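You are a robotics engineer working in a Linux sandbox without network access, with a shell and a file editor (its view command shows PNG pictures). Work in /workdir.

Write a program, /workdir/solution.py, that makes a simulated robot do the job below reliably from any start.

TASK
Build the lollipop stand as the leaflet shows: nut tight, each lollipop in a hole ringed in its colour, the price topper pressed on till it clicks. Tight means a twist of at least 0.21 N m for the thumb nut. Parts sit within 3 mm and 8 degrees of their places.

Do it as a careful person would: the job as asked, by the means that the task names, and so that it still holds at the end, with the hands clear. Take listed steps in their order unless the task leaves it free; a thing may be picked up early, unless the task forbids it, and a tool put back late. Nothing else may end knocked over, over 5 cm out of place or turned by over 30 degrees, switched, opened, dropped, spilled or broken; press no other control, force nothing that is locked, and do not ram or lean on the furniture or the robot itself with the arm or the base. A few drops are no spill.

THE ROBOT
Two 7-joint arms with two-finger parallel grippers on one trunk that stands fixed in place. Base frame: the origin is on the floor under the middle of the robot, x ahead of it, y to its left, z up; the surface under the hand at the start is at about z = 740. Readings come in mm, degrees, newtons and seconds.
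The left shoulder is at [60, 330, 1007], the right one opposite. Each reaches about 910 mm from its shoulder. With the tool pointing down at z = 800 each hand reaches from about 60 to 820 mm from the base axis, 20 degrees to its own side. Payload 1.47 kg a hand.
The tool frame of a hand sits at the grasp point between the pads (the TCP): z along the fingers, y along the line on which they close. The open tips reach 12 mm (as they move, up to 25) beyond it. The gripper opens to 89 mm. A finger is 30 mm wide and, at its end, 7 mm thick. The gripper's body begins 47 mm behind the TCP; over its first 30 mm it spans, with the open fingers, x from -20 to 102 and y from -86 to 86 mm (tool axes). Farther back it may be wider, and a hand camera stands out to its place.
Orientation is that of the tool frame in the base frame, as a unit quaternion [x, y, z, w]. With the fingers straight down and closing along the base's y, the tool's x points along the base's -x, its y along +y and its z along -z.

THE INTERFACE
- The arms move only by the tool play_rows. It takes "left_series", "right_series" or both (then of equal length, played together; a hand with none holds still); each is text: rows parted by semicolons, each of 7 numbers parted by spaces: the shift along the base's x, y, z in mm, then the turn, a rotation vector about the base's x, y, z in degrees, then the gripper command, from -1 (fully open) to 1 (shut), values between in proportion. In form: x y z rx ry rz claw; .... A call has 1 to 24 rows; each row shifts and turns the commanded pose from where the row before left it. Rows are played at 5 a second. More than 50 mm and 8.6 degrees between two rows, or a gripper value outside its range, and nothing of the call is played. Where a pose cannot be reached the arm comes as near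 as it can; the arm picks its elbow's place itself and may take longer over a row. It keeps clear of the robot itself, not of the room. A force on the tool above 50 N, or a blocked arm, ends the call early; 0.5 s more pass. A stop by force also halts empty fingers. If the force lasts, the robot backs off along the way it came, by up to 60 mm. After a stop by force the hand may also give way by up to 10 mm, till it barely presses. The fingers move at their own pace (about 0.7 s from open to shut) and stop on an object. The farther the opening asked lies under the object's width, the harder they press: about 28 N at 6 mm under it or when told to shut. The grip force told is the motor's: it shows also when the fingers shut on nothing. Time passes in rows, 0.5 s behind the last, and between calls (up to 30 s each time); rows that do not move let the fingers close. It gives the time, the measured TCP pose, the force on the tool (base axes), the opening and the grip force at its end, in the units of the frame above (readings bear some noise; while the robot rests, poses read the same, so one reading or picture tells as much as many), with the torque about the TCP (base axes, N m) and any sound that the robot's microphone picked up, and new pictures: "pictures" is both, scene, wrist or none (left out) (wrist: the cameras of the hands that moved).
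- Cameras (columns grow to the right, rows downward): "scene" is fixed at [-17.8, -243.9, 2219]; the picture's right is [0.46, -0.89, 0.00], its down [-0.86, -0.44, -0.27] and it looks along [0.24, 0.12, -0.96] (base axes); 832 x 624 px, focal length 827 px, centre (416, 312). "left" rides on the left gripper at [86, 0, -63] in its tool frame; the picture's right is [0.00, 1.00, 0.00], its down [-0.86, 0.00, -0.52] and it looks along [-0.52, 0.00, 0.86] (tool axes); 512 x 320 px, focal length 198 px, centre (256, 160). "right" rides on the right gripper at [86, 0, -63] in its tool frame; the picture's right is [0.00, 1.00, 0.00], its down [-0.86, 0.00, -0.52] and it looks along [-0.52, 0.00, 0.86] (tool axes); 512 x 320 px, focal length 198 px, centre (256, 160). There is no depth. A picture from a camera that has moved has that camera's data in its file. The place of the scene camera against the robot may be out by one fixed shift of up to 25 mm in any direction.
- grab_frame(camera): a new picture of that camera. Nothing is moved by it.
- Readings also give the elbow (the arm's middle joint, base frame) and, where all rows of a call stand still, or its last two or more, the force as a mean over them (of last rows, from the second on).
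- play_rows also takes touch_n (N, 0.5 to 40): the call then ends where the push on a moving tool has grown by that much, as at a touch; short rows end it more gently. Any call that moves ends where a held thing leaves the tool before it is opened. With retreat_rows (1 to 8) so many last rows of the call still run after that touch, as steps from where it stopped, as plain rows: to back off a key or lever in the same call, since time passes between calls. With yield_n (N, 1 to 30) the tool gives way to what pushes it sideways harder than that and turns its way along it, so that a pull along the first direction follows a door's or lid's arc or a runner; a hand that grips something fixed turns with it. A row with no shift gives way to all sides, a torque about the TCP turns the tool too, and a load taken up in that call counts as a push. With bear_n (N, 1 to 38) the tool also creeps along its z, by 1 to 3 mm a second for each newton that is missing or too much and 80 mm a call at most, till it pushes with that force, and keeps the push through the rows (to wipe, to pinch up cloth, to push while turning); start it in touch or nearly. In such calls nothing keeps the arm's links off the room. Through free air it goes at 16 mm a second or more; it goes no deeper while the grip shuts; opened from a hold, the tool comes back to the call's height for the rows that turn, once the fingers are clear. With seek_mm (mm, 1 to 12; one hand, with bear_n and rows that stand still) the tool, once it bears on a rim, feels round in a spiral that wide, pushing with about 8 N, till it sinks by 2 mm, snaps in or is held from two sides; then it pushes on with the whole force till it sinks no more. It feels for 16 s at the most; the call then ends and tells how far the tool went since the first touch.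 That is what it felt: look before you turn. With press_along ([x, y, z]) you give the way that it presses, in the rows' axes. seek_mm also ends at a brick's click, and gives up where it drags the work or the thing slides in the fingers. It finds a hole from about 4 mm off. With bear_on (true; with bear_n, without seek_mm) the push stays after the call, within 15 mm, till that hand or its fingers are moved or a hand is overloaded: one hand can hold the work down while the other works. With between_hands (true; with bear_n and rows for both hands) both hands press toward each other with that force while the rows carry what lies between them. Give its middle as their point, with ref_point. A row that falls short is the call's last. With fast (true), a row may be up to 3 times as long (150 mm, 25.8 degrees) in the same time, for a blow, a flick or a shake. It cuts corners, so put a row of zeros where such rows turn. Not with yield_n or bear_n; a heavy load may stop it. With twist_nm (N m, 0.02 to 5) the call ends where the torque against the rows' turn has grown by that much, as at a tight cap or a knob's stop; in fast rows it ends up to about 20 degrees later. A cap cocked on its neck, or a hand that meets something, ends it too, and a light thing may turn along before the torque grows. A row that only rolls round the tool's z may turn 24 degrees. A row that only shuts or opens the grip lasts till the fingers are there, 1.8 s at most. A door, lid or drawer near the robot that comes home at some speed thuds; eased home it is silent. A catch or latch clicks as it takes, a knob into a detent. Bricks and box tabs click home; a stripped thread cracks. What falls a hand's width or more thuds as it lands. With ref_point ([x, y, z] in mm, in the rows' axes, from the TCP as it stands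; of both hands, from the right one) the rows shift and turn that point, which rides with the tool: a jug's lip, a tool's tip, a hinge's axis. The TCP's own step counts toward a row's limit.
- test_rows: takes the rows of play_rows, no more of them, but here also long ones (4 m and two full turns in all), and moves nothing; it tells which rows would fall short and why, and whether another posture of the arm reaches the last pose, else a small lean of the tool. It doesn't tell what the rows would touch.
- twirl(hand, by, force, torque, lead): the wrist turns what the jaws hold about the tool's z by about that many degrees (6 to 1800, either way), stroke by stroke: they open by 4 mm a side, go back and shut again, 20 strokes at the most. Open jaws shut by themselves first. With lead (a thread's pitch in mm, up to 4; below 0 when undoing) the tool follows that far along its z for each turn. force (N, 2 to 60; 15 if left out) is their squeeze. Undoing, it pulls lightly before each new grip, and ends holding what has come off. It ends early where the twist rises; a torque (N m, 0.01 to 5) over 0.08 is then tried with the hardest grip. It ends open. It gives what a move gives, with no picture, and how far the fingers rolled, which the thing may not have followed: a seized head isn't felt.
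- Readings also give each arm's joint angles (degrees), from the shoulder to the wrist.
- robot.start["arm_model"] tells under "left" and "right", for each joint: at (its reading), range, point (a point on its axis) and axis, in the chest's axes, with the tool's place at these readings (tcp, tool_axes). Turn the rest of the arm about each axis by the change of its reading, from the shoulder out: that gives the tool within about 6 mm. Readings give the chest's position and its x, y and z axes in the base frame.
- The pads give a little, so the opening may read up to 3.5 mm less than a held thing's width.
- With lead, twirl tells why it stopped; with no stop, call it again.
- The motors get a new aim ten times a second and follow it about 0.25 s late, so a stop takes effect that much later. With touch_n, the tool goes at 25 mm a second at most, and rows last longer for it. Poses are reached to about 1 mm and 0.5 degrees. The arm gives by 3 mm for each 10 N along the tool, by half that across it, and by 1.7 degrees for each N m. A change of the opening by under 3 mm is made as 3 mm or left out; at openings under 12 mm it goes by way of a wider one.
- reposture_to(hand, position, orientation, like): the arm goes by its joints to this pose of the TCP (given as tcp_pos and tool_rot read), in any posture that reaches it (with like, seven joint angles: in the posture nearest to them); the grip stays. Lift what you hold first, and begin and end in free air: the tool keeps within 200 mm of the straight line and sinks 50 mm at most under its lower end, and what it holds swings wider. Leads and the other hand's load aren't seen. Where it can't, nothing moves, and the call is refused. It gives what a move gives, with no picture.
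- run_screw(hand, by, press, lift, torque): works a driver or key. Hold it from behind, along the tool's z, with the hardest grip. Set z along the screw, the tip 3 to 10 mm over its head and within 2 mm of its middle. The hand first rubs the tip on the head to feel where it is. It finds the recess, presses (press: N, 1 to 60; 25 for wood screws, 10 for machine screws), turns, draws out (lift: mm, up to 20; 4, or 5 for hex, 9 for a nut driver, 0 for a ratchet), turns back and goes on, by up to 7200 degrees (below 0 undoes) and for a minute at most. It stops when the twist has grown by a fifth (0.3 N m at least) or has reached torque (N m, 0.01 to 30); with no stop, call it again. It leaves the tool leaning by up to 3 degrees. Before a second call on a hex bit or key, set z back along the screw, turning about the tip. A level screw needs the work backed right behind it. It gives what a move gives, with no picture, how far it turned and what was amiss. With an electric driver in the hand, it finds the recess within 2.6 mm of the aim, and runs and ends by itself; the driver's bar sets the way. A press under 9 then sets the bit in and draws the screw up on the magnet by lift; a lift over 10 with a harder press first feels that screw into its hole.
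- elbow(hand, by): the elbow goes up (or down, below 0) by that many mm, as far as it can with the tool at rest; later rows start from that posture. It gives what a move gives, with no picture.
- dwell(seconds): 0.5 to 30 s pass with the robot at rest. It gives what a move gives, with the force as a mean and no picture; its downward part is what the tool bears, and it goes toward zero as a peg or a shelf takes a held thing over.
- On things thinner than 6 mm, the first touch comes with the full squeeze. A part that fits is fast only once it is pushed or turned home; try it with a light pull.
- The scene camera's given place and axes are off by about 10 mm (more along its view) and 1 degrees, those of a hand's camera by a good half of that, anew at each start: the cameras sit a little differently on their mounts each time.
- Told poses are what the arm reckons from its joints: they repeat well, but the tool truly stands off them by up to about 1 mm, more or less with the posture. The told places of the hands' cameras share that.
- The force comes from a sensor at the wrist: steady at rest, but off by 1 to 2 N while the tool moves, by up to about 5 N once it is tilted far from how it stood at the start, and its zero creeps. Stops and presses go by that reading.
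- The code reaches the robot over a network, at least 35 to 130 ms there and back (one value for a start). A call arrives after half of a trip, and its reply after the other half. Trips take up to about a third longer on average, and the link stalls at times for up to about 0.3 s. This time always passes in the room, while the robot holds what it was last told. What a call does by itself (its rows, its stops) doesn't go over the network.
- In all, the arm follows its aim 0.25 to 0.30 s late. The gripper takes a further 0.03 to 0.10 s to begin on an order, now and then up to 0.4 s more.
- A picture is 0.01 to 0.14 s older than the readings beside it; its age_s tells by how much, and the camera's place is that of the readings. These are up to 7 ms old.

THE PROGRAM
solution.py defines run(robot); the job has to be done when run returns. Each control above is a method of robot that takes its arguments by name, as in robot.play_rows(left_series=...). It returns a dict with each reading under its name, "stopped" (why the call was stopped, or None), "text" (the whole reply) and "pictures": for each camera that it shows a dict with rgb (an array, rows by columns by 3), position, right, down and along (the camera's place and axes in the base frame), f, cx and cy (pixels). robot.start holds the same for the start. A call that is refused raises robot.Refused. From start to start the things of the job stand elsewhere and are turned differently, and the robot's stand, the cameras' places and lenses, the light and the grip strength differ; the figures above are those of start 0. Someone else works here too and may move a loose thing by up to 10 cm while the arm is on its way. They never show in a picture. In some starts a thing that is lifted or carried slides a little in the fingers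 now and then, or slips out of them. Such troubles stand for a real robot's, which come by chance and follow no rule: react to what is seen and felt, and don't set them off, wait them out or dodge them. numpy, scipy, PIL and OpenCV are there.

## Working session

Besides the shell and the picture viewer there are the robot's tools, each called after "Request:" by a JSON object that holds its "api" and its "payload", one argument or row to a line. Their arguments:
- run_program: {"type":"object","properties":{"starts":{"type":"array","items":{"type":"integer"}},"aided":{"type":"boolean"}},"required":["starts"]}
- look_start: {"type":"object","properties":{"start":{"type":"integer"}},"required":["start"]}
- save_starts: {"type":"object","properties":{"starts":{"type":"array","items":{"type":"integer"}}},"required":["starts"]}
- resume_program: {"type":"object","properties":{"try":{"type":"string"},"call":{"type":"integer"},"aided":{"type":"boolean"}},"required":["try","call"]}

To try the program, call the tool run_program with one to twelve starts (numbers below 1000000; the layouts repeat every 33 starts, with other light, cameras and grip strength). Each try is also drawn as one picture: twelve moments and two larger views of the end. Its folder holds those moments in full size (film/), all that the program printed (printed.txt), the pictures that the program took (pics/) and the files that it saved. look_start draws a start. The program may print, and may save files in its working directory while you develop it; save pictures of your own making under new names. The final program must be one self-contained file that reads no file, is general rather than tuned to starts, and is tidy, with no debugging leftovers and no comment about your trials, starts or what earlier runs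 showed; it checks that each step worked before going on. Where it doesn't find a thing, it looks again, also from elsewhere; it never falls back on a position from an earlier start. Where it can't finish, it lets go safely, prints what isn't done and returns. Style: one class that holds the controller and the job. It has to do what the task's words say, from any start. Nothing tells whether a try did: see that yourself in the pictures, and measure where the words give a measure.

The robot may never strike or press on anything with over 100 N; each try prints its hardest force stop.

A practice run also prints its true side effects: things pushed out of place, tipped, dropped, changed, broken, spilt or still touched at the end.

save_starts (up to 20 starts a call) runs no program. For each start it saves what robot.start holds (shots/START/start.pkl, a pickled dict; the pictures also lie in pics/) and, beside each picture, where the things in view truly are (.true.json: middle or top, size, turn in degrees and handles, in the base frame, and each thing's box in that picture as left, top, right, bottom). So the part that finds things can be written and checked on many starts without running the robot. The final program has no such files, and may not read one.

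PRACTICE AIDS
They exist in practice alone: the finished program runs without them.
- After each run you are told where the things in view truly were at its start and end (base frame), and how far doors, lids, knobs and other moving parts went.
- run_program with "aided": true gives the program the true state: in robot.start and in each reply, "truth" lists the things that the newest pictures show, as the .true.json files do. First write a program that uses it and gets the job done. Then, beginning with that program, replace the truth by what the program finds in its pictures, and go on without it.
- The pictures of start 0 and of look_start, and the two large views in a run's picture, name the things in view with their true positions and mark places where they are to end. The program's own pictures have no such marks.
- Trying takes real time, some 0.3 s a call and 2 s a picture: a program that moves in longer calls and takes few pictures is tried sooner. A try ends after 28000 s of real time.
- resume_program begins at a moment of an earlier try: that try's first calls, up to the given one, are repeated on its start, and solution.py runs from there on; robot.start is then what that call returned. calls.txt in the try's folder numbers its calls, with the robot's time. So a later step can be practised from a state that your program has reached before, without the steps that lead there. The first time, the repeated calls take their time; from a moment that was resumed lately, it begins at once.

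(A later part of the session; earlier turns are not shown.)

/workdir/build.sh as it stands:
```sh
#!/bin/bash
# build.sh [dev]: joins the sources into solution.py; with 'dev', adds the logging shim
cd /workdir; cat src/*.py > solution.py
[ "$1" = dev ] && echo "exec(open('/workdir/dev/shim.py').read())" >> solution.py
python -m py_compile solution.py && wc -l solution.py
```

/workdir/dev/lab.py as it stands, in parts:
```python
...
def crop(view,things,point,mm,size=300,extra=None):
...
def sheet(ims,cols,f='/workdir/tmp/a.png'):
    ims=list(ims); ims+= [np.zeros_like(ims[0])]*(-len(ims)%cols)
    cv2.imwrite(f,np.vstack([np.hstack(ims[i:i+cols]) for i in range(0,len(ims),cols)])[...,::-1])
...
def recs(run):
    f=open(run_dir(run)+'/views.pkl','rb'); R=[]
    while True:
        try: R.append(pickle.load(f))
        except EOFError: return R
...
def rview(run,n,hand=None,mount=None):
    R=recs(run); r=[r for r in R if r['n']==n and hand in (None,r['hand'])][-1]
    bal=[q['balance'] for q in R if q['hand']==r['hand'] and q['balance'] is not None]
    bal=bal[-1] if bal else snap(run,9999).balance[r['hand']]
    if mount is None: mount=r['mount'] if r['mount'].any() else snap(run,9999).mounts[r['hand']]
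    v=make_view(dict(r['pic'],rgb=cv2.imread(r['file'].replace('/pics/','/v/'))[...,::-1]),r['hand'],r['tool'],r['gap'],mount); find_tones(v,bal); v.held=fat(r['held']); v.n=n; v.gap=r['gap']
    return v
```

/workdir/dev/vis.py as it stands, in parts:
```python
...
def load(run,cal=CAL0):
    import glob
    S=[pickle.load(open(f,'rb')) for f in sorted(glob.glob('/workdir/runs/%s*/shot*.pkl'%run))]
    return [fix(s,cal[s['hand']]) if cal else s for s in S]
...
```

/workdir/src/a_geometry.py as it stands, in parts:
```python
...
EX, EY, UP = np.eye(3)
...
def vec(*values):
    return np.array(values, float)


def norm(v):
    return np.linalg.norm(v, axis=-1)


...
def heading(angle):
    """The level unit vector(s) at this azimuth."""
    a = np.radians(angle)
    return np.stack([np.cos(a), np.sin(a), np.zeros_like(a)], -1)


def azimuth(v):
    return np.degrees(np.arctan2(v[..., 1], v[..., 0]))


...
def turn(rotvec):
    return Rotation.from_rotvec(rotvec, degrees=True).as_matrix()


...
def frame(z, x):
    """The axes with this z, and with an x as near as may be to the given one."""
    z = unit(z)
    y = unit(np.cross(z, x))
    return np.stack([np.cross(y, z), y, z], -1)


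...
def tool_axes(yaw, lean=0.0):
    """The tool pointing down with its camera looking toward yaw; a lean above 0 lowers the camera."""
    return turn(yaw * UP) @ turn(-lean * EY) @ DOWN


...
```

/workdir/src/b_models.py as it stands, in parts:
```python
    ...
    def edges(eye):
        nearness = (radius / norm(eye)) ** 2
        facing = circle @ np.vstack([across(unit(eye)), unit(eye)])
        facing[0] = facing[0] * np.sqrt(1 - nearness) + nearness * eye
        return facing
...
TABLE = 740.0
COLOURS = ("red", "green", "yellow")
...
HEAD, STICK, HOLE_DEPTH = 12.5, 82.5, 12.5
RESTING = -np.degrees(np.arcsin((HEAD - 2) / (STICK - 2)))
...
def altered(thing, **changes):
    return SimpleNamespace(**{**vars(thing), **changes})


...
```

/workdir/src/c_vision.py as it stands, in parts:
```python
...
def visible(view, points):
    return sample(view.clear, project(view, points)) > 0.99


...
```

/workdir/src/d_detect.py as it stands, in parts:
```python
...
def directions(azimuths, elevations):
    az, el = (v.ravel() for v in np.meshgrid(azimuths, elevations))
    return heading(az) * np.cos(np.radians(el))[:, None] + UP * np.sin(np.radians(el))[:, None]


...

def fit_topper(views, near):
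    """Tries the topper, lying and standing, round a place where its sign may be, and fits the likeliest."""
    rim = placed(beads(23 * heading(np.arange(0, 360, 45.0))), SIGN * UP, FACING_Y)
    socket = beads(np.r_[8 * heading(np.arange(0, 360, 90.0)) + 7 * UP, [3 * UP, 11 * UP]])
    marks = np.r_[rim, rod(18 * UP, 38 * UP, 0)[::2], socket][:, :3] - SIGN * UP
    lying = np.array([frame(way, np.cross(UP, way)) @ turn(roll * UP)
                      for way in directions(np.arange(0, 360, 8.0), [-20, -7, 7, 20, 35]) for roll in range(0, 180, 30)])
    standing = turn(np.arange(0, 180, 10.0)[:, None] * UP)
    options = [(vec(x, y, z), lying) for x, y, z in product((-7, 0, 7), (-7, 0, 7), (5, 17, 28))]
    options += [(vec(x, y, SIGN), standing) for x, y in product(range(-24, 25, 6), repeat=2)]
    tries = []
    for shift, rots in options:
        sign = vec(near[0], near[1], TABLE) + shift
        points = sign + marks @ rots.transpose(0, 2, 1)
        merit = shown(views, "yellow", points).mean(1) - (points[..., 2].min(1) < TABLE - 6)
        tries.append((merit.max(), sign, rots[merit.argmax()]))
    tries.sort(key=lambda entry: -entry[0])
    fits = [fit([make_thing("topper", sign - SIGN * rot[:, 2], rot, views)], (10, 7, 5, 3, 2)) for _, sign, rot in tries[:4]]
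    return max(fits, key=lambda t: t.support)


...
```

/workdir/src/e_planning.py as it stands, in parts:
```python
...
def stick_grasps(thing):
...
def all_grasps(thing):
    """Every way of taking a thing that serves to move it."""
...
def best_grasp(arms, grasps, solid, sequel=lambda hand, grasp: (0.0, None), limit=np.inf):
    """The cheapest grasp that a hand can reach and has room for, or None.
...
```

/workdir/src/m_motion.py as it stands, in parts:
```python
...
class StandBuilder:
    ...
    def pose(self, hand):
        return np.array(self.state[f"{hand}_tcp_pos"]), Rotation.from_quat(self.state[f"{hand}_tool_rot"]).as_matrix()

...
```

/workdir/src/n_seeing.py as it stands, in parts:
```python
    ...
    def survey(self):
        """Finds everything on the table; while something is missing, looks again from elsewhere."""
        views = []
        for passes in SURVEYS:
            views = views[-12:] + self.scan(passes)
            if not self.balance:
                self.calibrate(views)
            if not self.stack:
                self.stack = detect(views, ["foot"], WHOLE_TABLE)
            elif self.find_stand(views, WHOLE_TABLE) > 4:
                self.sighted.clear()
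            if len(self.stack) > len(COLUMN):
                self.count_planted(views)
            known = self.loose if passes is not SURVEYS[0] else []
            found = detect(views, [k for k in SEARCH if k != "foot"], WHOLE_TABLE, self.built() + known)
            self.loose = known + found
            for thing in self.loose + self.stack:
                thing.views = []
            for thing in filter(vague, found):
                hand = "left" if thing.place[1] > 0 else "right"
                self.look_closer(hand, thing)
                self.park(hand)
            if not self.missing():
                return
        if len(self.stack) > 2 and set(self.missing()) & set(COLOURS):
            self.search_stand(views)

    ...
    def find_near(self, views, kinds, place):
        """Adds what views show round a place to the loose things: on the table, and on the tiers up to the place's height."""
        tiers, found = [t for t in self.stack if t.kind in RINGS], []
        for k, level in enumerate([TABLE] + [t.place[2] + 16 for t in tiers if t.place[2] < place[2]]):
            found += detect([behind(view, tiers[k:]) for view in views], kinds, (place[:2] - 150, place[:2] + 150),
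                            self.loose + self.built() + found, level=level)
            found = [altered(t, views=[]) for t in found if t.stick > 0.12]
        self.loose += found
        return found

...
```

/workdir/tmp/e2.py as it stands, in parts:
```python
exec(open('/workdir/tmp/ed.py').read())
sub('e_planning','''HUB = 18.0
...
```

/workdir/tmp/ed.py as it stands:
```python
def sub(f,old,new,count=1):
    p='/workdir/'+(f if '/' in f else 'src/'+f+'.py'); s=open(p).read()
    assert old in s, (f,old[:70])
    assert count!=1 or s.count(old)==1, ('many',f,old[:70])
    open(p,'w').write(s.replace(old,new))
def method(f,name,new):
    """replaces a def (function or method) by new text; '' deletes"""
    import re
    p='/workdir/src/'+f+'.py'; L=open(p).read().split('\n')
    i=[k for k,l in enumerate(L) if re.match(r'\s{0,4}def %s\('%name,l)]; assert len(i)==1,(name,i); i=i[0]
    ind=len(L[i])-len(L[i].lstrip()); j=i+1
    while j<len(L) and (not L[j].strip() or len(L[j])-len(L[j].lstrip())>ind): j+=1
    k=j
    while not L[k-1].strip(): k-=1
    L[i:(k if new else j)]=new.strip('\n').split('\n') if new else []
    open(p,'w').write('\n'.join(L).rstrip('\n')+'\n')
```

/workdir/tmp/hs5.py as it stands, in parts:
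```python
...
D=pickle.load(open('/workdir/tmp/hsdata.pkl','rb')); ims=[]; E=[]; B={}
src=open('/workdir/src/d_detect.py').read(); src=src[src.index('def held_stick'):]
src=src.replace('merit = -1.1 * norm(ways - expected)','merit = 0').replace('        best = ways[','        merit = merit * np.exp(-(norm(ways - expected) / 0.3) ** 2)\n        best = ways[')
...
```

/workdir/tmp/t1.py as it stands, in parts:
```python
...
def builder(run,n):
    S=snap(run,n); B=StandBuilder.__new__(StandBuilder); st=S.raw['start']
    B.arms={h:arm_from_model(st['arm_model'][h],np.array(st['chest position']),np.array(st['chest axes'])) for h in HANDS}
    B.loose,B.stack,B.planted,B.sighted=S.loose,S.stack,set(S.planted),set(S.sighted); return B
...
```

```bash
cd /workdir && python - <<'EOF'
exec(open('/workdir/tmp/ed.py').read())
sub('d_detect','''def fit_topper(views, near):''','''def drooping(thing, edge):
    """A thing as it truly lies: a lollipop's stick that reaches out over the table's edge rests on it, and slopes more steeply."""
    way = thing.rot[:, 2]
    run = (thing.place[0] - edge) / max(-heading(azimuth(way))[0], 0.01)
    if thing.kind not in COLOURS or thing.place[2] > TABLE + HEAD + 1 or way[2] > 0 or run > STICK - 2:
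        return thing
    return altered(thing, rot=frame(directions(azimuth(way), -np.degrees(np.arctan((HEAD - 2) / max(run, 20))))[0], UP))


def fit_topper(views, near):''')
sub('n_seeing','''            self.loose = known + found
''','''            found = [drooping(t, self.edge) for t in found]
            self.loose = known + found
''')
sub('n_seeing','''found = [altered(t, views=[]) for t in found if t.stick > 0.12]''','''found = [altered(drooping(t, self.edge), views=[]) for t in found if t.stick > 0.12]''')
EOF
cat > tmp/t17.py <<'EOF'
import os
exec(open('/workdir/tmp/t1.py').read())
E=pickle.load(open('/workdir/tmp/edges.pkl','rb')); E.update({19:225,20:225,23:275})
seen=set()
for f in sorted(glob.glob('/workdir/runs/0[2-4]*/log.txt')):
    txt=open(f).read(); run=f.split('/')[3]; k=int(run.split('start')[1])%33
    if not txt.startswith('# survey @0') or '# plant' not in txt: continue
    import re
    n=int(re.search(r'# plant red @(\d+)',txt).group(1))
    try: B=builder(run,n)
    except Exception as e: continue
    for t in B.loose:
        d=drooping(t,E[k])
        if d is not t:
            solid=B.solid(t); gs=best_grasp(B.arms,stick_grasps(d),solid); ga=best_grasp(B.arms,all_grasps(d),solid)
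            f=lambda g: None if g is None else (g.hand,round(g.cost,1),g.width,g.opening,round(float((g.pose[0]-d.place)@d.rot[:,2])))
            print(run,k,E[k],t.kind,t.place.round(),'az %.0f el %.0f -> %.0f'%(azimuth(t.rot[:,2]),np.degrees(np.arcsin(t.rot[2,2])),np.degrees(np.arcsin(d.rot[2,2]))),f(gs),f(ga),flush=True)
EOF
time python tmp/t17.py
```

```text
022_start38 5 225.0 red [ 253. -208.  752.] az 166 el -18 -> -20 None ('right', 3.3, 25.0, 38, -8)
023_start46 13 275.0 green [ 325. -361.  752.] az -167 el -7 -> -12 None ('right', 3.5, 25.0, 38, -7)
024_start37 4 325.0 red [ 344. -362.  752.] az -149 el -7 -> -25 None ('right', 5.0, 25.0, 33, -13)
024_start37 4 325.0 green [ 365. -390.  752.] az -135 el -7 -> -10 ('right', 1.9, 4.0, 26, 39) ('right', 1.9, 4.0, 26, 39)
025_start49 16 225.0 green [ 277. -268.  752.] az 136 el -7 -> -8 None ('right', 2.7, 25.0, 38, -6)
025_start51 18 275.0 yellow [276. -67. 752.] az -66 el -7 -> -9 ('left', 0.0, 4.0, 26, 40) ('left', 0.0, 4.0, 26, 40)
025_start54 21 275.0 red [ 342. -140.  752.] az -154 el -7 -> -8 ('right', 8.0, 4.0, 16, 40) ('left', 2.0, 25.0, 38, -2)
028_start57 24 275.0 yellow [296.  -6. 752.] az -108 el -7 -> -9 ('left', 0.0, 4.0, 26, 40) ('left', 0.0, 4.0, 26, 40)
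028_start59 26 225.0 yellow [ 262. -267.  752.] az -166 el -13 -> -15 None ('right', 2.9, 25.0, 38, -8)
028_start60 27 275.0 green [ 296. -345.  752.] az 170 el -19 -> -26 None ('right', 4.1, 25.0, 38, -9)
028_start62 29 325.0 yellow [ 368. -208.  752.] az 144 el -10 -> -11 ('left', 1.5, 4.0, 26, 39) ('left', 1.5, 4.0, 26, 39)
028_start64 31 225.0 red [ 269. -206.  752.] az -128 el -7 -> -8 ('right', 5.1, 4.0, 26, 37) ('right', 5.1, 4.0, 26, 37)
028_start64 31 225.0 green [267. 149. 752.] az -162 el -10 -> -13 ('left', 4.1, 4.0, 26, 37) ('left', 2.3, 25.0, 38, -7)
032_start92 26 225.0 yellow [ 264. -267.  752.] az -166 el -13 -> -15 None ('right', 2.8, 25.0, 38, -8)
032_start93 27 275.0 green [ 296. -347.  752.] az 168 el -19 -> -26 None ('right', 4.0, 25.0, 38, -10)
032_start97 31 225.0 red [ 271. -207.  752.] az -128 el -7 -> -8 ('right', 5.5, 4.0, 26, 38) ('right', 5.5, 4.0, 26, 38)
032_start97 31 225.0 green [268. 149. 752.] az -161 el -12 -> -13 ('left', 4.1, 4.0, 26, 38) ('left', 2.3, 25.0, 38, -7)
048_start136 4 325.0 red [ 344. -360.  752.] az -153 el -7 -> -26 None ('right', 5.0, 25.0, 33, -13)
048_start136 4 325.0 green [ 365. -388.  752.] az -134 el -7 -> -10 ('right', 1.9, 4.0, 26, 39) ('right', 1.9, 4.0, 26, 39)
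048_start161 29 325.0 yellow [ 368. -209.  752.] az 142 el -7 -> -11 ('left', 1.4, 4.0, 26, 39) ('left', 1.4, 4.0, 26, 39)
real	0m38.524s
user	0m38.544s
sys	0m0.072s
```

```bash
cd /workdir && cp -r src bak/src_049 && ./build.sh && python tmp/lint.py | head -5; awk 'length>135' solution.py; ./build.sh dev
```

```text
2252 solution.py
unused method __init__
undefined set()
undefined self set()
max len 137 9
red 6; yellow 8; green 2; wood 11; table 3; ground 3; pale 7; black 4; dark 4; stick 2; white 2;         self.shift(hand, (pose[0] - self.pose(hand)[0]) * vec(0.7, 0.7, 0) + (pose[0][2] - self.aim[hand][0][2]) * UP, step=5, touch_n=5)
        costs = (30 * (1 - shown([view], "wood", spots[:, None] + patch).mean(1)) + np.maximum(overhang, 0) / 2 + norm(tips - mouth) / 15
2253 solution.py
```

Request:
{"api": "run_program", "payload": {
  "starts": [136,137,145,148,158,159,163,169]
}}

```text
start 136: the program ran to its end; ended at 1381 s after 732 calls; force stops 0; side effects: none; picture: runs/049_start136/film.png
truly, at the start (base frame, mm): stand foot middle [509.0, -61.0, 828.0], turned 180.0 degrees; large tier middle [629.0, 220.0, 761.0], turned 11.0 degrees; small tier middle [427.0, 266.0, 759.0], turned -106.0 degrees; spacer middle [594.0, 374.0, 751.0], turned -12.0 degrees; spacer middle [819.0, 317.0, 751.0], turned 117.0 degrees; collar middle [438.0, 47.0, 744.0], turned -5.0 degrees; red lollipop middle [698.0, -263.0, 748.0], turned -168.0 degrees; red lollipop middle [314.0, -377.0, 741.0], turned 169.0 degrees; red lollipop middle [701.0, -454.0, 748.0], turned 127.0 degrees; red lollipop middle [759.0, -404.0, 748.0], turned 35.0 degrees; green lollipop middle [498.0, -501.0, 748.0], turned 103.0 degrees; green lollipop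 middle [369.0, -220.0, 748.0], turned 129.0 degrees; green lollipop middle [405.0, -455.0, 748.0], turned -91.0 degrees; green lollipop middle [340.0, -415.0, 747.0], turned 135.0 degrees; yellow lollipop middle [498.0, -230.0, 748.0], turned 28.0 degrees; yellow lollipop middle [476.0, -302.0, 748.0], turned -107.0 degrees
truly, at the end (base frame, mm): stand foot middle [508.0, -61.0, 828.0], turned 180.0 degrees; large tier middle [509.0, -60.0, 799.0], turned -1.0 degrees; small tier middle [508.0, -60.0, 861.0], turned -91.0 degrees; collar middle [508.0, -60.0, 884.0], turned -5.0 degrees; red lollipop middle [586.0, -61.0, 829.0], turned 78.0 degrees; red lollipop middle [432.0, -60.0, 829.0], turned 95.0 degrees; red lollipop middle [508.0, 16.0, 829.0], turned 178.0 degrees; red lollipop middle [508.0, -137.0, 829.0], turned 4.0 degrees; green lollipop middle [563.0, -7.0, 829.0], turned 134.0 degrees; green lollipop middle [455.0, -6.0, 829.0], turned -135.0 degrees; green lollipop middle [562.0, -115.0, 829.0], turned 55.0 degrees; green lollipop middle [454.0, -114.0, 829.0], turned -48.0 degrees; yellow lollipop middle [475.0, -31.0, 893.0], turned 105.0 degrees; yellow lollipop middle [539.0, -88.0, 893.0], turned -52.0 degrees; yellow lollipop middle [481.0, -87.0, 893.0], turned -46.0 degrees; yellow lollipop middle [537.0, -28.0, 893.0], turned 24.0 degrees
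The stand is built.
calls 732 t 1381.0 cpu 82 stack 8 planted 12 tight True

start 137: the program ran to its end; ended at 1875 s after 911 calls; force stops 0; side effects: lolly apple on the floor; picture: runs/049_start137/film.png
truly, at the start (base frame, mm): stand foot middle [531.0, 128.0, 828.0], turned -179.0 degrees; large tier middle [475.0, 319.0, 761.0], turned -85.0 degrees; small tier middle [297.0, 431.0, 759.0], turned -96.0 degrees; spacer middle [677.0, 431.0, 751.0], turned -90.0 degrees; spacer middle [612.0, 259.0, 751.0], turned -24.0 degrees; collar middle [315.0, 310.0, 744.0], turned -60.0 degrees; red lollipop middle [220.0, -200.0, 742.0], turned 78.0 degrees; red lollipop middle [296.0, -167.0, 748.0], turned 34.0 degrees; red lollipop middle [405.0, 52.0, 748.0], turned -16.0 degrees; red lollipop middle [652.0, -369.0, 748.0], turned -168.0 degrees; green lollipop middle [486.0, -376.0, 748.0], turned 90.0 degrees; green lollipop middle [702.0, -145.0, 748.0], turned -65.0 degrees; green lollipop middle [244.0, -271.0, 748.0], turned -23.0 degrees; green lollipop middle [594.0, -389.0, 759.0], turned 8.0 degrees; yellow lollipop middle [613.0, -152.0, 748.0], turned 9.0 degrees; yellow lollipop middle [383.0, -191.0, 748.0], turned 55.0 degrees
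truly, at the end (base frame, mm): stand foot middle [551.0, 37.0, 828.0], turned 176.0 degrees; large tier middle [552.0, 38.0, 799.0], turned -96.0 degrees; small tier middle [551.0, 37.0, 861.0], turned -96.0 degrees; spacer middle [552.0, 38.0, 831.0], turned -92.0 degrees; collar middle [550.0, 37.0, 884.0], turned -61.0 degrees; red lollipop middle [471.0, 43.0, 829.0], turned -56.0 degrees; red lollipop middle [559.0, 118.0, 829.0], turned 164.0 degrees; red lollipop middle [543.0, -39.0, 829.0], turned -29.0 degrees; red lollipop middle [629.0, 27.0, 829.0], turned 76.0 degrees; green lollipop middle [490.0, -11.0, 829.0], turned -58.0 degrees; green lollipop middle [613.0, 87.0, 829.0], turned 123.0 degrees; green lollipop middle [602.0, -24.0, 829.0], turned 33.0 degrees; yellow lollipop middle [613.0, -152.0, 748.0], turned 9.0 degrees; yellow lollipop middle [383.0, -191.0, 748.0], turned 55.0 degrees; yellow lollipop middle [539.0, -404.0, 748.0], turned 109.0 degrees; yellow lollipop middle [273.0, -90.0, 748.0], turned 33.0 degrees
[474 pick] Setback: the fingers did not close on the green.
[538 plant] Setback: no green is to be seen.
[596 plant] Setback: no green is to be seen.
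[660 plant] Setback: no green is to be seen.
[719 plant] Setback: no green is to be seen.
[784 plant] Setback: no green is to be seen.
[848 plant] Setback: no green is to be seen.
[909 plant] Setback: no green is to be seen.
Stopping: no green is to be seen.
Not done: stand 1 green lollipop(s); stand 4 yellow lollipop(s); press the topper on.
calls 911 t 1875.0 cpu 157 stack 7 planted 7 tight True

start 145: the program ran to its end; ended at 1355 s after 750 calls; force stops 0; side effects: none; picture: runs/049_start145/film.png
truly, at the start (base frame, mm): stand foot middle [593.0, -77.0, 828.0], turned -154.0 degrees; large tier middle [545.0, 179.0, 761.0], turned -89.0 degrees; small tier middle [794.0, 295.0, 759.0], turned -158.0 degrees; spacer middle [366.0, 239.0, 751.0], turned 57.0 degrees; spacer middle [606.0, 421.0, 751.0], turned 51.0 degrees; collar middle [435.0, 330.0, 744.0], turned 101.0 degrees; red lollipop middle [354.0, -512.0, 748.0], turned -84.0 degrees; red lollipop middle [747.0, -478.0, 748.0], turned -48.0 degrees; red lollipop middle [371.0, -309.0, 748.0], turned 138.0 degrees; red lollipop middle [615.0, -517.0, 748.0], turned 134.0 degrees; green lollipop middle [461.0, -330.0, 748.0], turned -119.0 degrees; green lollipop middle [548.0, -210.0, 748.0], turned 69.0 degrees; green lollipop middle [290.0, -369.0, 746.0], turned 103.0 degrees; green lollipop middle [423.0, -178.0, 748.0], turned 1.0 degrees; yellow lollipop middle [350.0, -95.0, 748.0], turned -82.0 degrees; yellow lollipop middle [646.0, -546.0, 748.0], turned 63.0 degrees
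truly, at the end (base frame, mm): stand foot middle [593.0, -77.0, 828.0], turned -154.0 degrees; large tier middle [593.0, -77.0, 799.0], turned -68.0 degrees; small tier middle [593.0, -77.0, 861.0], turned -157.0 degrees; collar middle [593.0, -78.0, 884.0], turned 100.0 degrees; red lollipop middle [621.0, -149.0, 829.0], turned 32.0 degrees; red lollipop middle [664.0, -47.0, 829.0], turned 118.0 degrees; red lollipop middle [522.0, -107.0, 829.0], turned -61.0 degrees; red lollipop middle [564.0, -6.0, 829.0], turned 32.0 degrees; green lollipop middle [624.0, -4.0, 829.0], turned 155.0 degrees; green lollipop middle [564.0, -149.0, 829.0], turned -36.0 degrees; green lollipop middle [522.0, -48.0, 829.0], turned -118.0 degrees; green lollipop middle [664.0, -106.0, 829.0], turned 56.0 degrees; yellow lollipop middle [607.0, -34.0, 893.0], turned 32.0 degrees; yellow lollipop middle [579.0, -113.0, 893.0], turned -15.0 degrees; yellow lollipop middle [558.0, -60.0, 893.0], turned -42.0 degrees; yellow lollipop middle [630.0, -91.0, 893.0], turned 22.0 degrees
[110 pick] Setback: the fingers did not close on the collar.
The stand is built.
calls 750 t 1355.2 cpu 98 stack 8 planted 12 tight True

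start 148: the program ran to its end; ended at 1335 s after 695 calls; force stops 0; side effects: none; picture: runs/049_start148/film.png
truly, at the start (base frame, mm): stand foot middle [521.0, 18.0, 828.0], turned -174.0 degrees; large tier middle [508.0, 256.0, 761.0], turned -91.0 degrees; small tier middle [449.0, 443.0, 759.0], turned -110.0 degrees; spacer middle [664.0, 384.0, 751.0], turned 97.0 degrees; spacer middle [669.0, 327.0, 751.0], turned 61.0 degrees; collar middle [375.0, 56.0, 744.0], turned -93.0 degrees; red lollipop middle [458.0, -104.0, 748.0], turned 32.0 degrees; red lollipop middle [346.0, -292.0, 748.0], turned -171.0 degrees; red lollipop middle [432.0, -553.0, 748.0], turned 85.0 degrees; red lollipop middle [311.0, -567.0, 748.0], turned 169.0 degrees; green lollipop middle [308.0, -166.0, 748.0], turned -16.0 degrees; green lollipop middle [516.0, -121.0, 748.0], turned 73.0 degrees; green lollipop middle [250.0, -245.0, 748.0], turned 46.0 degrees; green lollipop middle [371.0, -392.0, 767.0], turned 10.0 degrees; yellow lollipop middle [415.0, -491.0, 765.0], turned -30.0 degrees; yellow lollipop middle [633.0, -209.0, 748.0], turned -23.0 degrees
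truly, at the end (base frame, mm): large tier middle [614.0, -6.0, 799.0], turned -80.0 degrees; small tier middle [614.0, -6.0, 861.0], turned -79.0 degrees; collar middle [613.0, -6.0, 884.0], turned -93.0 degrees; red lollipop middle [690.0, 8.0, 829.0], turned 90.0 degrees; red lollipop middle [601.0, 69.0, 829.0], turned -166.0 degrees; red lollipop middle [538.0, -21.0, 829.0], turned -87.0 degrees; red lollipop middle [627.0, -82.0, 829.0], turned 22.0 degrees; green lollipop middle [679.0, -48.0, 829.0], turned 46.0 degrees; green lollipop middle [550.0, 38.0, 829.0], turned -151.0 degrees; green lollipop middle [657.0, 57.0, 829.0], turned 147.0 degrees; green lollipop middle [570.0, -69.0, 829.0], turned 36.0 degrees; yellow lollipop middle [648.0, -26.0, 893.0], turned 106.0 degrees; yellow lollipop middle [592.0, -39.0, 893.0], turned -21.0 degrees; yellow lollipop middle [580.0, 13.0, 893.0], turned 119.0 degrees; yellow lollipop middle [637.0, 30.0, 893.0], turned 30.0 degrees; thumb nut middle [614.0, -6.0, 896.0], turned 4.0 degrees
The stand is built.
calls 695 t 1334.9 cpu 76 stack 8 planted 12 tight True

start 158: the program ran to its end; ended at 1296 s after 707 calls; force stops 0; side effects: none; picture: runs/049_start158/film.png
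truly, at the start (base frame, mm): stand foot middle [394.0, 3.0, 828.0], turned 40.0 degrees; large tier middle [552.0, 213.0, 761.0], turned 0.0 degrees; small tier middle [353.0, 456.0, 759.0], turned 118.0 degrees; spacer middle [566.0, 480.0, 751.0], turned 21.0 degrees; spacer middle [364.0, 184.0, 751.0], turned -119.0 degrees; collar middle [614.0, 374.0, 744.0], turned 114.0 degrees; red lollipop middle [437.0, -479.0, 748.0], turned -16.0 degrees; red lollipop middle [714.0, -191.0, 748.0], turned -107.0 degrees; red lollipop middle [599.0, -484.0, 748.0], turned -50.0 degrees; red lollipop middle [370.0, -304.0, 748.0], turned 88.0 degrees; green lollipop middle [327.0, -305.0, 761.0], turned 143.0 degrees; green lollipop middle [489.0, -321.0, 764.0], turned -145.0 degrees; green lollipop middle [325.0, -248.0, 748.0], turned 119.0 degrees; green lollipop middle [588.0, -112.0, 748.0], turned -102.0 degrees; yellow lollipop middle [375.0, -171.0, 748.0], turned 58.0 degrees; yellow lollipop middle [228.0, -276.0, 744.0], turned 103.0 degrees
truly, at the end (base frame, mm): stand foot middle [395.0, 3.0, 828.0], turned 40.0 degrees; large tier middle [395.0, 4.0, 799.0], turned 40.0 degrees; small tier middle [394.0, 3.0, 861.0], turned 130.0 degrees; collar middle [395.0, 4.0, 884.0], turned 113.0 degrees; red lollipop middle [336.0, -47.0, 829.0], turned -39.0 degrees; red lollipop middle [444.0, -55.0, 829.0], turned 58.0 degrees; red lollipop middle [454.0, 53.0, 829.0], turned 141.0 degrees; red lollipop middle [339.0, 65.0, 829.0], turned -139.0 degrees; green lollipop middle [318.0, 9.0, 829.0], turned -136.0 degrees; green lollipop middle [389.0, -73.0, 829.0], turned 31.0 degrees; green lollipop middle [477.0, -2.0, 829.0], turned 110.0 degrees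; green lollipop middle [401.0, 80.0, 829.0], turned 179.0 degrees; yellow lollipop middle [400.0, 42.0, 893.0], turned -146.0 degrees; yellow lollipop middle [433.0, 3.0, 893.0], turned 49.0 degrees; yellow lollipop middle [392.0, -37.0, 893.0], turned -45.0 degrees; yellow lollipop middle [356.0, 10.0, 893.0], turned -45.0 degrees
[353 pick] Setback: the fingers met something on their way to the green.
The stand is built.
calls 707 t 1296.1 cpu 82 stack 8 planted 12 tight True

start 159: the program ran to its end; ended at 1354 s after 728 calls; force stops 0; side effects: none; picture: runs/049_start159/film.png
truly, at the start (base frame, mm): stand foot middle [569.0, 110.0, 828.0], turned -103.0 degrees; large tier middle [499.0, 326.0, 761.0], turned -19.0 degrees; small tier middle [340.0, 579.0, 759.0], turned 28.0 degrees; spacer middle [572.0, 484.0, 751.0], turned -62.0 degrees; spacer middle [680.0, 412.0, 751.0], turned -34.0 degrees; collar middle [425.0, 101.0, 744.0], turned 71.0 degrees; red lollipop middle [536.0, -8.0, 748.0], turned -84.0 degrees; red lollipop middle [688.0, -77.0, 748.0], turned 17.0 degrees; red lollipop middle [361.0, -228.0, 748.0], turned -98.0 degrees; red lollipop middle [340.0, -355.0, 748.0], turned 107.0 degrees; green lollipop middle [263.0, -341.0, 741.0], turned 40.0 degrees; green lollipop middle [668.0, -176.0, 748.0], turned 97.0 degrees; green lollipop middle [624.0, -369.0, 748.0], turned -42.0 degrees; green lollipop middle [633.0, -29.0, 748.0], turned -58.0 degrees; yellow lollipop middle [685.0, -368.0, 748.0], turned -66.0 degrees; yellow lollipop middle [553.0, -405.0, 748.0], turned 179.0 degrees
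truly, at the end (base frame, mm): large tier middle [569.0, 110.0, 799.0], turned -13.0 degrees; small tier middle [569.0, 110.0, 861.0], turned -13.0 degrees; collar middle [568.0, 110.0, 884.0], turned 71.0 degrees; red lollipop middle [550.0, 35.0, 829.0], turned 4.0 degrees; red lollipop middle [583.0, 185.0, 829.0], turned 167.0 degrees; red lollipop middle [494.0, 127.0, 829.0], turned -70.0 degrees; red lollipop middle [646.0, 95.0, 829.0], turned -116.0 degrees; green lollipop middle [504.0, 70.0, 829.0], turned -95.0 degrees; green lollipop middle [611.0, 45.0, 829.0], turned 11.0 degrees; green lollipop middle [527.0, 175.0, 829.0], turned -145.0 degrees; green lollipop middle [634.0, 151.0, 829.0], turned 134.0 degrees; yellow lollipop middle [605.0, 136.0, 893.0], turned 13.0 degrees; yellow lollipop middle [546.0, 145.0, 893.0], turned 101.0 degrees; yellow lollipop middle [531.0, 89.0, 893.0], turned 41.0 degrees; yellow lollipop middle [587.0, 74.0, 893.0], turned 49.0 degrees; thumb nut middle [569.0, 110.0, 896.0], turned 97.0 degrees
The stand is built.
calls 728 t 1354.0 cpu 88 stack 8 planted 12 tight True

start 163: the program ran to its end; ended at 1399 s after 727 calls; force stops 0; side effects: none; picture: runs/049_start163/film.png
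truly, at the start (base frame, mm): stand foot middle [530.0, 203.0, 828.0], turned -180.0 degrees; large tier middle [553.0, 421.0, 761.0], turned 95.0 degrees; small tier middle [348.0, 520.0, 759.0], turned -174.0 degrees; spacer middle [610.0, 690.0, 751.0], turned 71.0 degrees; spacer middle [394.0, 636.0, 751.0], turned 2.0 degrees; collar middle [321.0, 252.0, 744.0], turned 154.0 degrees; red lollipop middle [355.0, -49.0, 748.0], turned 28.0 degrees; red lollipop middle [662.0, -287.0, 748.0], turned -154.0 degrees; red lollipop middle [248.0, -234.0, 748.0], turned 142.0 degrees; red lollipop middle [282.0, -286.0, 748.0], turned 67.0 degrees; green lollipop middle [580.0, -132.0, 748.0], turned -86.0 degrees; green lollipop middle [234.0, 138.0, 745.0], turned 107.0 degrees; green lollipop middle [496.0, 90.0, 748.0], turned -50.0 degrees; green lollipop middle [571.0, 15.0, 748.0], turned 129.0 degrees; yellow lollipop middle [368.0, 108.0, 748.0], turned -112.0 degrees; yellow lollipop middle [300.0, 46.0, 748.0], turned -114.0 degrees
truly, at the end (base frame, mm): large tier middle [530.0, 203.0, 799.0], turned 90.0 degrees; small tier middle [530.0, 203.0, 861.0], turned 180.0 degrees; collar middle [529.0, 203.0, 884.0], turned 155.0 degrees; red lollipop middle [531.0, 279.0, 829.0], turned 180.0 degrees; red lollipop middle [609.0, 202.0, 829.0], turned 84.0 degrees; red lollipop middle [453.0, 201.0, 829.0], turned 103.0 degrees; red lollipop middle [527.0, 126.0, 829.0], turned 5.0 degrees; green lollipop middle [588.0, 143.0, 829.0], turned -37.0 degrees; green lollipop middle [475.0, 257.0, 829.0], turned -155.0 degrees; green lollipop middle [587.0, 255.0, 829.0], turned 139.0 degrees; green lollipop middle [475.0, 149.0, 829.0], turned -35.0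 degrees; yellow lollipop middle [503.0, 235.0, 893.0], turned -14.0 degrees; yellow lollipop middle [561.0, 236.0, 893.0], turned 15.0 degrees; yellow lollipop middle [562.0, 176.0, 893.0], turned -8.0 degrees; yellow lollipop middle [503.0, 171.0, 893.0], turned -38.0 degrees; thumb nut middle [530.0, 203.0, 896.0], turned -17.0 degrees
The stand is built.
calls 727 t 1399.1 cpu 78 stack 8 planted 12 tight True

start 169: the program ran to its end; ended at 1379 s after 740 calls; force stops 0; side effects: none; picture: runs/049_start169/film.png
truly, at the start (base frame, mm): stand foot middle [509.0, -61.0, 828.0], turned 180.0 degrees; large tier middle [629.0, 220.0, 761.0], turned 11.0 degrees; small tier middle [427.0, 266.0, 759.0], turned -106.0 degrees; spacer middle [594.0, 374.0, 751.0], turned -12.0 degrees; spacer middle [819.0, 317.0, 751.0], turned 117.0 degrees; collar middle [438.0, 47.0, 744.0], turned -5.0 degrees; red lollipop middle [698.0, -263.0, 748.0], turned -168.0 degrees; red lollipop middle [314.0, -377.0, 741.0], turned 169.0 degrees; red lollipop middle [701.0, -454.0, 748.0], turned 127.0 degrees; red lollipop middle [759.0, -404.0, 748.0], turned 35.0 degrees; green lollipop middle [498.0, -501.0, 748.0], turned 103.0 degrees; green lollipop middle [369.0, -220.0, 748.0], turned 129.0 degrees; green lollipop middle [405.0, -455.0, 748.0], turned -91.0 degrees; green lollipop middle [340.0, -415.0, 747.0], turned 135.0 degrees; yellow lollipop middle [498.0, -230.0, 748.0], turned 28.0 degrees; yellow lollipop middle [476.0, -302.0, 748.0], turned -107.0 degrees
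truly, at the end (base frame, mm): stand foot middle [509.0, -61.0, 828.0], turned 179.0 degrees; large tier middle [509.0, -61.0, 799.0], turned -2.0 degrees; small tier middle [509.0, -61.0, 861.0], turned -91.0 degrees; collar middle [509.0, -61.0, 884.0], turned -5.0 degrees; red lollipop middle [586.0, -64.0, 829.0], turned 84.0 degrees; red lollipop middle [432.0, -58.0, 829.0], turned -116.0 degrees; red lollipop middle [512.0, 16.0, 829.0], turned 169.0 degrees; red lollipop middle [505.0, -144.0, 829.0], turned 5.0 degrees; green lollipop middle [565.0, -9.0, 829.0], turned 133.0 degrees; green lollipop middle [457.0, -5.0, 829.0], turned -137.0 degrees; green lollipop middle [560.0, -120.0, 829.0], turned 50.0 degrees; green lollipop middle [448.0, -118.0, 829.0], turned -45.0 degrees; yellow lollipop middle [482.0, -28.0, 893.0], turned -46.0 degrees; yellow lollipop middle [540.0, -89.0, 893.0], turned -48.0 degrees; yellow lollipop middle [481.0, -87.0, 893.0], turned -46.0 degrees; yellow lollipop middle [538.0, -28.0, 893.0], turned 28.0 degrees
The stand is built.
calls 740 t 1379.1 cpu 82 stack 8 planted 12 tight True
```

```bash
cd /workdir && sed -n 1,60p runs/049_start137/log.txt | grep -E "green|red\[" | cut -c1-140; grep -n "^#\|^!!" runs/049_start137/log.txt | awk -F'@' '$2>=380 && $2<=500' | cut -c1-200; ./lg 049_start137 466 480 | cut -c1-260
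```

```text
      red[ 644.2 -335.2  752.5] az-78 el-7 s0.75 st0.42
      red[ 253.2 -207.7  752.5] az166 el-20 s0.77 st0.35
      red[396.2  18.5 752.5] az74 el-7 s0.68 st0.44
      red[ 315.6 -195.5  752.5] az124 el-7 s0.73 st0.34
      green[ 598.4 -422.4  752.5] az98 el15 s0.77 st0.51
      green[ 521.  -375.1  752.5] az-179 el-7 s0.76 st0.46
      green[ 669.8 -159.7  752.5] az26 el-7 s0.73 st0.39
      green[ 232.2 -302.8  752.5] az68 el-7 s0.70 st0.36
446:# plant green @395
447:## pick green[ 521.  -375.1  752.5] az-179 el-7 s0.76 grasp(right [ 478.3 -376.2  766.5] lean[0. 0. 0.] yaw-179 o26 w4.0 c0.3) @395
457:## hand_over right 0 pose([  0.   0. -15.] lean[0. 0. 0.] yaw-0) @405
482:# plant green @430
483:## pick green[ 598.4 -422.4  752.5] az98 el15 s0.77 grasp(right [ 590.8 -368.6  783.4] lean[23.8  3.3  0. ] yaw98 o16 w4.0 c8.1) @430
493:## hand_over right 0 pose([  0.   0. -15.] lean[0. 0. 0.] yaw0) @440
518:# plant green @464
519:## pick green[ 232.2 -302.8  752.5] az68 el-7 s0.70 grasp(right [ 252.2 -265.   769.7] lean[ 6.2 14.6  0. ] yaw-114 o16 w4.0 c12.3) @464
528:# free_hands @474
533:# survey @479
 468 931.6 r17 l [312.8,557.9,1039.8] g37.9 F[-0.5,-0.4,-0.1] 
 470 935.3 r14 [pic] r [251.0,-262.8,846.8] g44.0 F[-0.2,-0.5,-0.2] 
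 471 936.4 r1 r [251.0,-263.0,846.8] g16.0 F[-0.1,-0.3,-0.1] 
 472 937.3 r1 r [251.6,-262.9,804.0] g16.0 F[-0.3,-0.6,-0.5] 
 473 939.3 r7 touch_n=5 r [252.6,-264.2,771.1] g16.0 F[-0.4,-0.6,-0.9] 
 474 940.6 r1 r [253.4,-263.8,773.3] g0.0 F[-0.4,-0.3,2.4] 
!! SETBACK the fingers did not close on the green
# free_hands @474
 475 942.4 r1 l [311.6,558.6,1039.7] g50.0 F[-0.6,-0.3,-0.1] 
 476 943.5 r1 r [252.6,-264.8,772.1] g14.8 F[-0.3,-0.6,-0.4] 
 477 945.2 r5 r [252.9,-264.5,852.1] g14.8 F[0.4,-0.4,-0.5] heard: thud, thud
 479 948.6 r13 r [308.4,-557.4,1041.7] g14.8 F[-0.2,-0.2,0.5] 
# survey @479
 480 952.0 r13 [pic] l [471.6,98.8,1010.0] g88.8 F[-0.5,-0.1,0.5] r [468.4,-497.2,1012.4] g88.8 F[0.3,-1.2,-0.3] 
```

```bash
cd /workdir && cat > tmp/t18.py <<'EOF'
exec(open('/workdir/tmp/t1.py').read())
run=sys.argv[1]; a,b=int(sys.argv[2]),int(sys.argv[3]); P=vec(*map(float,sys.argv[4:7])); B=builder(run,int(sys.argv[7]))
near=[t for t in B.loose if norm(t.place-P)<130]
for t in near: print(t.kind,t.place,'az %.0f el %.0f'%(azimuth(t.rot[:,2]),np.degrees(np.arcsin(t.rot[2,2]))))
ims=[]
for r in recs(run):
    if a<=r['n']<=b:
        v=rview(run,r['n'],r['hand'])
        if visible(v,P[None])[0] and norm(v.place-P)<420:
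            im=crop(v,near,P,80,320); cv2.putText(im,'%d%s'%(r['n'],r['hand'][0]),(5,20),0,.6,(255,0,0),2); ims.append(im)
print(len(ims)); sheet(ims[-12:],4)
EOF
python tmp/t18.py 049_start137 0 490 250 -265 752 466
```

```text
green [ 232.23 -302.82  752.5 ] az 68 el -7
7
```

View /workdir/tmp/a.png

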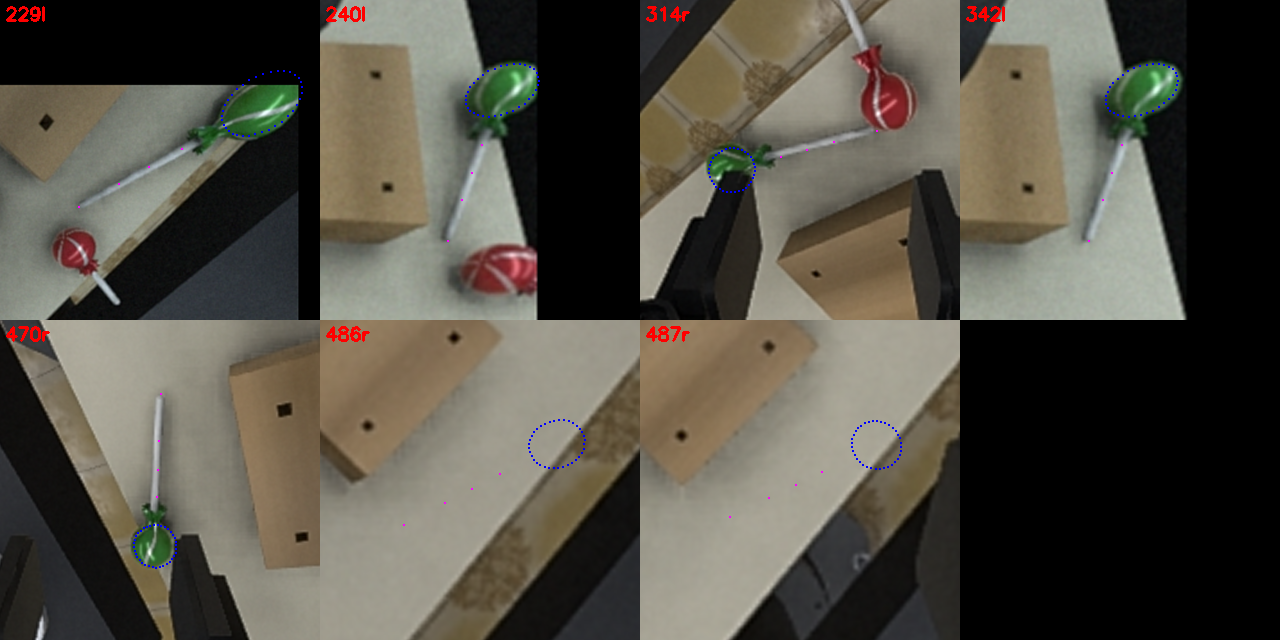

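```bash
cd /workdir && cat > tmp/t19.py <<'EOF'
exec(open('/workdir/tmp/t1.py').read())
import re
rows=[]
num=lambda s:np.array([float(x) for x in re.findall(r'-?\d+\.?\d*',s)])
for f in sorted(glob.glob('/workdir/runs/0[2-4]*/log.txt')):
    L=open(f).read().split('\n')
    if not L[0].startswith('# survey @0'): continue
    for i,l in enumerate(L):
        m=re.match(r'## pick (red|green|yellow)\[(.*?)\] az(-?\d+) el(-?\d+) s\S+ grasp\((\w+) \[(.*?)\] lean\[(.*?)\] yaw(-?\d+) o(\d+) w([\d.]+) c([\d.]+)',l)
        if not m: continue
        P=num(m[2]); way=directions(float(m[3]),float(m[4]) if m[4]!='-7' else RESTING)[0]; pos=num(m[6]); rot=turn(num(m[7]))@tool_axes(float(m[8])); w=float(m[10])
        out='?'; z=None; zs=[]
        for k in L[i+1:i+40]:
            if k.startswith('## pick') or k.startswith('# '): break
            if 'touch_n=5' in k and z is None: z=num(re.search(r'[lr] \[(.*?)\]',k)[1])[2]
            if 'SETBACK' in k: out=k[11:]; break
            if '=> pick' in k: out='ok' if 'False' not in k else 'again'; break
        if z is None: continue
        if w==4:
            loc=(P+np.arange(25,STICK)[:,None]*way-pos)@rot; ins=np.sort(25-loc[np.abs(loc[:,0])<14,2])[::-1]; mg=ins[min(9,len(ins)-1)]
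        else: mg=25-((P-pos)@rot)[2]
        rows.append((f.split('/')[3],w,int(m[9]),round(mg,1),round(z-pos[2],1),float(m[11]),out))
S=[r for r in rows if r[1]==4]
print(len(S)); mg=np.array([r[3] for r in S]); dz=np.array([r[4] for r in S])
print('dz',np.percentile(dz,[1,10,50,90,99]))
for a,b in ((-9,2.5),(2.5,3),(3,3.5),(3.5,4),(4,5),(5,6),(6,99)):
    s=[r for r in S if a<=r[3]<b]; print(a,b,len(s),[r for r in s if r[6] not in('ok','again')])
print(sorted((round(r[3]-r[4],1),r[6][:22]) for r in S)[:30])
H=[r for r in rows if r[1]!=4]; print(len(H),sorted((r[3],r[4],r[2],r[6][:25]) for r in H))
print('cost',np.percentile([r[5] for r in S],[50,90,97,99,100]))
EOF
python tmp/t19.py
```

```text
712
dz [-1.5 -1.  -0.2  0.9  2.5]
-9 2.5 9 []
2.5 3 19 [('032_start97', 4.0, 16, np.float64(2.5), np.float64(2.5), 14.7, 'the fingers did not close on the red'), ('049_start137', 4.0, 16, np.float64(2.5), np.float64(1.4), 12.3, 'the fingers did not close on the green')]
3 3.5 16 [('028_start59', 4.0, 26, np.float64(3.4), np.float64(19.7), 2.9, 'the fingers met something on their way to the green')]
3.5 4 23 [('024_start33', 4.0, 26, np.float64(3.9), np.float64(-0.8), 1.6, 'the green has slipped out of the left hand'), ('048_start136', 4.0, 26, np.float64(3.9), np.float64(0.3), 2.5, 'the fingers did not close on the red'), ('048_start136', 4.0, 26, np.float64(3.9), np.float64(0.2), 4.2, 'the fingers did not close on the red'), ('048_start164', 4.0, 26, np.float64(3.9), np.float64(-0.8), 1.9, 'the green has slipped out of the right hand')]
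4 5 66 [('049_start158', 4.0, 26, np.float64(4.9), np.float64(21.4), 3.6, 'the fingers met something on their way to the green')]
5 6 0 []
6 99 579 [('023_start45', 4.0, 26, np.float64(7.0), np.float64(-0.6), 0.3, 'the yellow has slipped out of the left hand'), ('028_start55', 4.0, 26, np.float64(6.0), np.float64(-0.1), 0.3, 'the red has slipped out of the right hand'), ('028_start55', 4.0, 26, np.float64(6.0), np.float64(-0.7), 0.4, 'the yellow has slipped out of the right hand'), ('028_start59', 4.0, 26, np.float64(6.0), np.float64(-0.1), 0.3, 'the red has slipped out of the right hand'), ('028_start59', 4.0, 26, np.float64(13.5), np.float64(12.5), 2.1, 'the fingers met something on their way to the yellow'), ('028_start60', 4.0, 26, np.float64(6.0), np.float64(40.3), 0.3, 'the fingers met something on their way to the green'), ('028_start61', 4.0, 26, np.float64(6.0), np.float64(1.6), 0.6, 'the green has slipped out of the left hand'), ('028_start62', 4.0, 26, np.float64(6.0), np.float64(0.2), 0.3, 'the yellow has slipped out of the left hand'), ('032_start73', 4.0, 26, np.float64(6.0), np.float64(-0.2), 0.3, 'the red has slipped out of the right hand'), ('032_start91', 4.0, 26, np.float64(6.0), np.float64(1.7), 0.7, 'the red has slipped out of the right hand'), ('032_start91', 4.0, 16, np.float64(6.0), np.float64(-0.8), 3.6, 'the green has slipped out of the right hand'), ('032_start92', 4.0, 16, np.float64(6.0), np.float64(19.6), 3.9, 'the fingers met something on their way to the green'), ('048_start134', 4.0, 26, np.float64(6.0), np.float64(0.2), 0.5, 'the yellow has slipped out of the right hand'), ('048_start136', 4.0, 26, np.float64(6.0), np.float64(1.6), 2.3, 'the fingers did not close on the red'), ('048_start161', 4.0, 16, np.float64(8.9), np.float64(8.0), 8.7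, 'the fingers met something on their way to the red'), ('048_start161', 4.0, 26, np.float64(6.0), np.float64(-0.6), 0.3, 'the green has slipped out of the left hand')]
[(np.float64(-34.3), 'the fingers met someth'), (np.float64(-16.5), 'the fingers met someth'), (np.float64(-16.3), 'the fingers met someth'), (np.float64(-13.6), 'the fingers met someth'), (np.float64(0.0), 'the fingers did not cl'), (np.float64(0.8), 'ok'), (np.float64(0.9), 'ok'), (np.float64(0.9), 'the fingers met someth'), (np.float64(1.0), 'ok'), (np.float64(1.0), 'the fingers met someth'), (np.float64(1.1), 'ok'), (np.float64(1.1), 'the fingers did not cl'), (np.float64(1.3), 'ok'), (np.float64(1.6), 'ok'), (np.float64(1.7), 'ok'), (np.float64(1.7), 'ok'), (np.float64(1.8), 'ok'), (np.float64(1.9), 'ok'), (np.float64(1.9), 'ok'), (np.float64(2.2), 'ok'), (np.float64(2.2), 'ok'), (np.float64(2.3), 'ok'), (np.float64(2.3), 'ok'), (np.float64(2.4), 'ok'), (np.float64(2.4), 'ok'), (np.float64(2.5), 'ok'), (np.float64(2.5), 'ok'), (np.float64(2.5), 'ok'), (np.float64(2.7), 'ok'), (np.float64(2.7), 'ok')]
0 []
cost [ 0.3   4.6   8.97 12.21 20.7 ]
```

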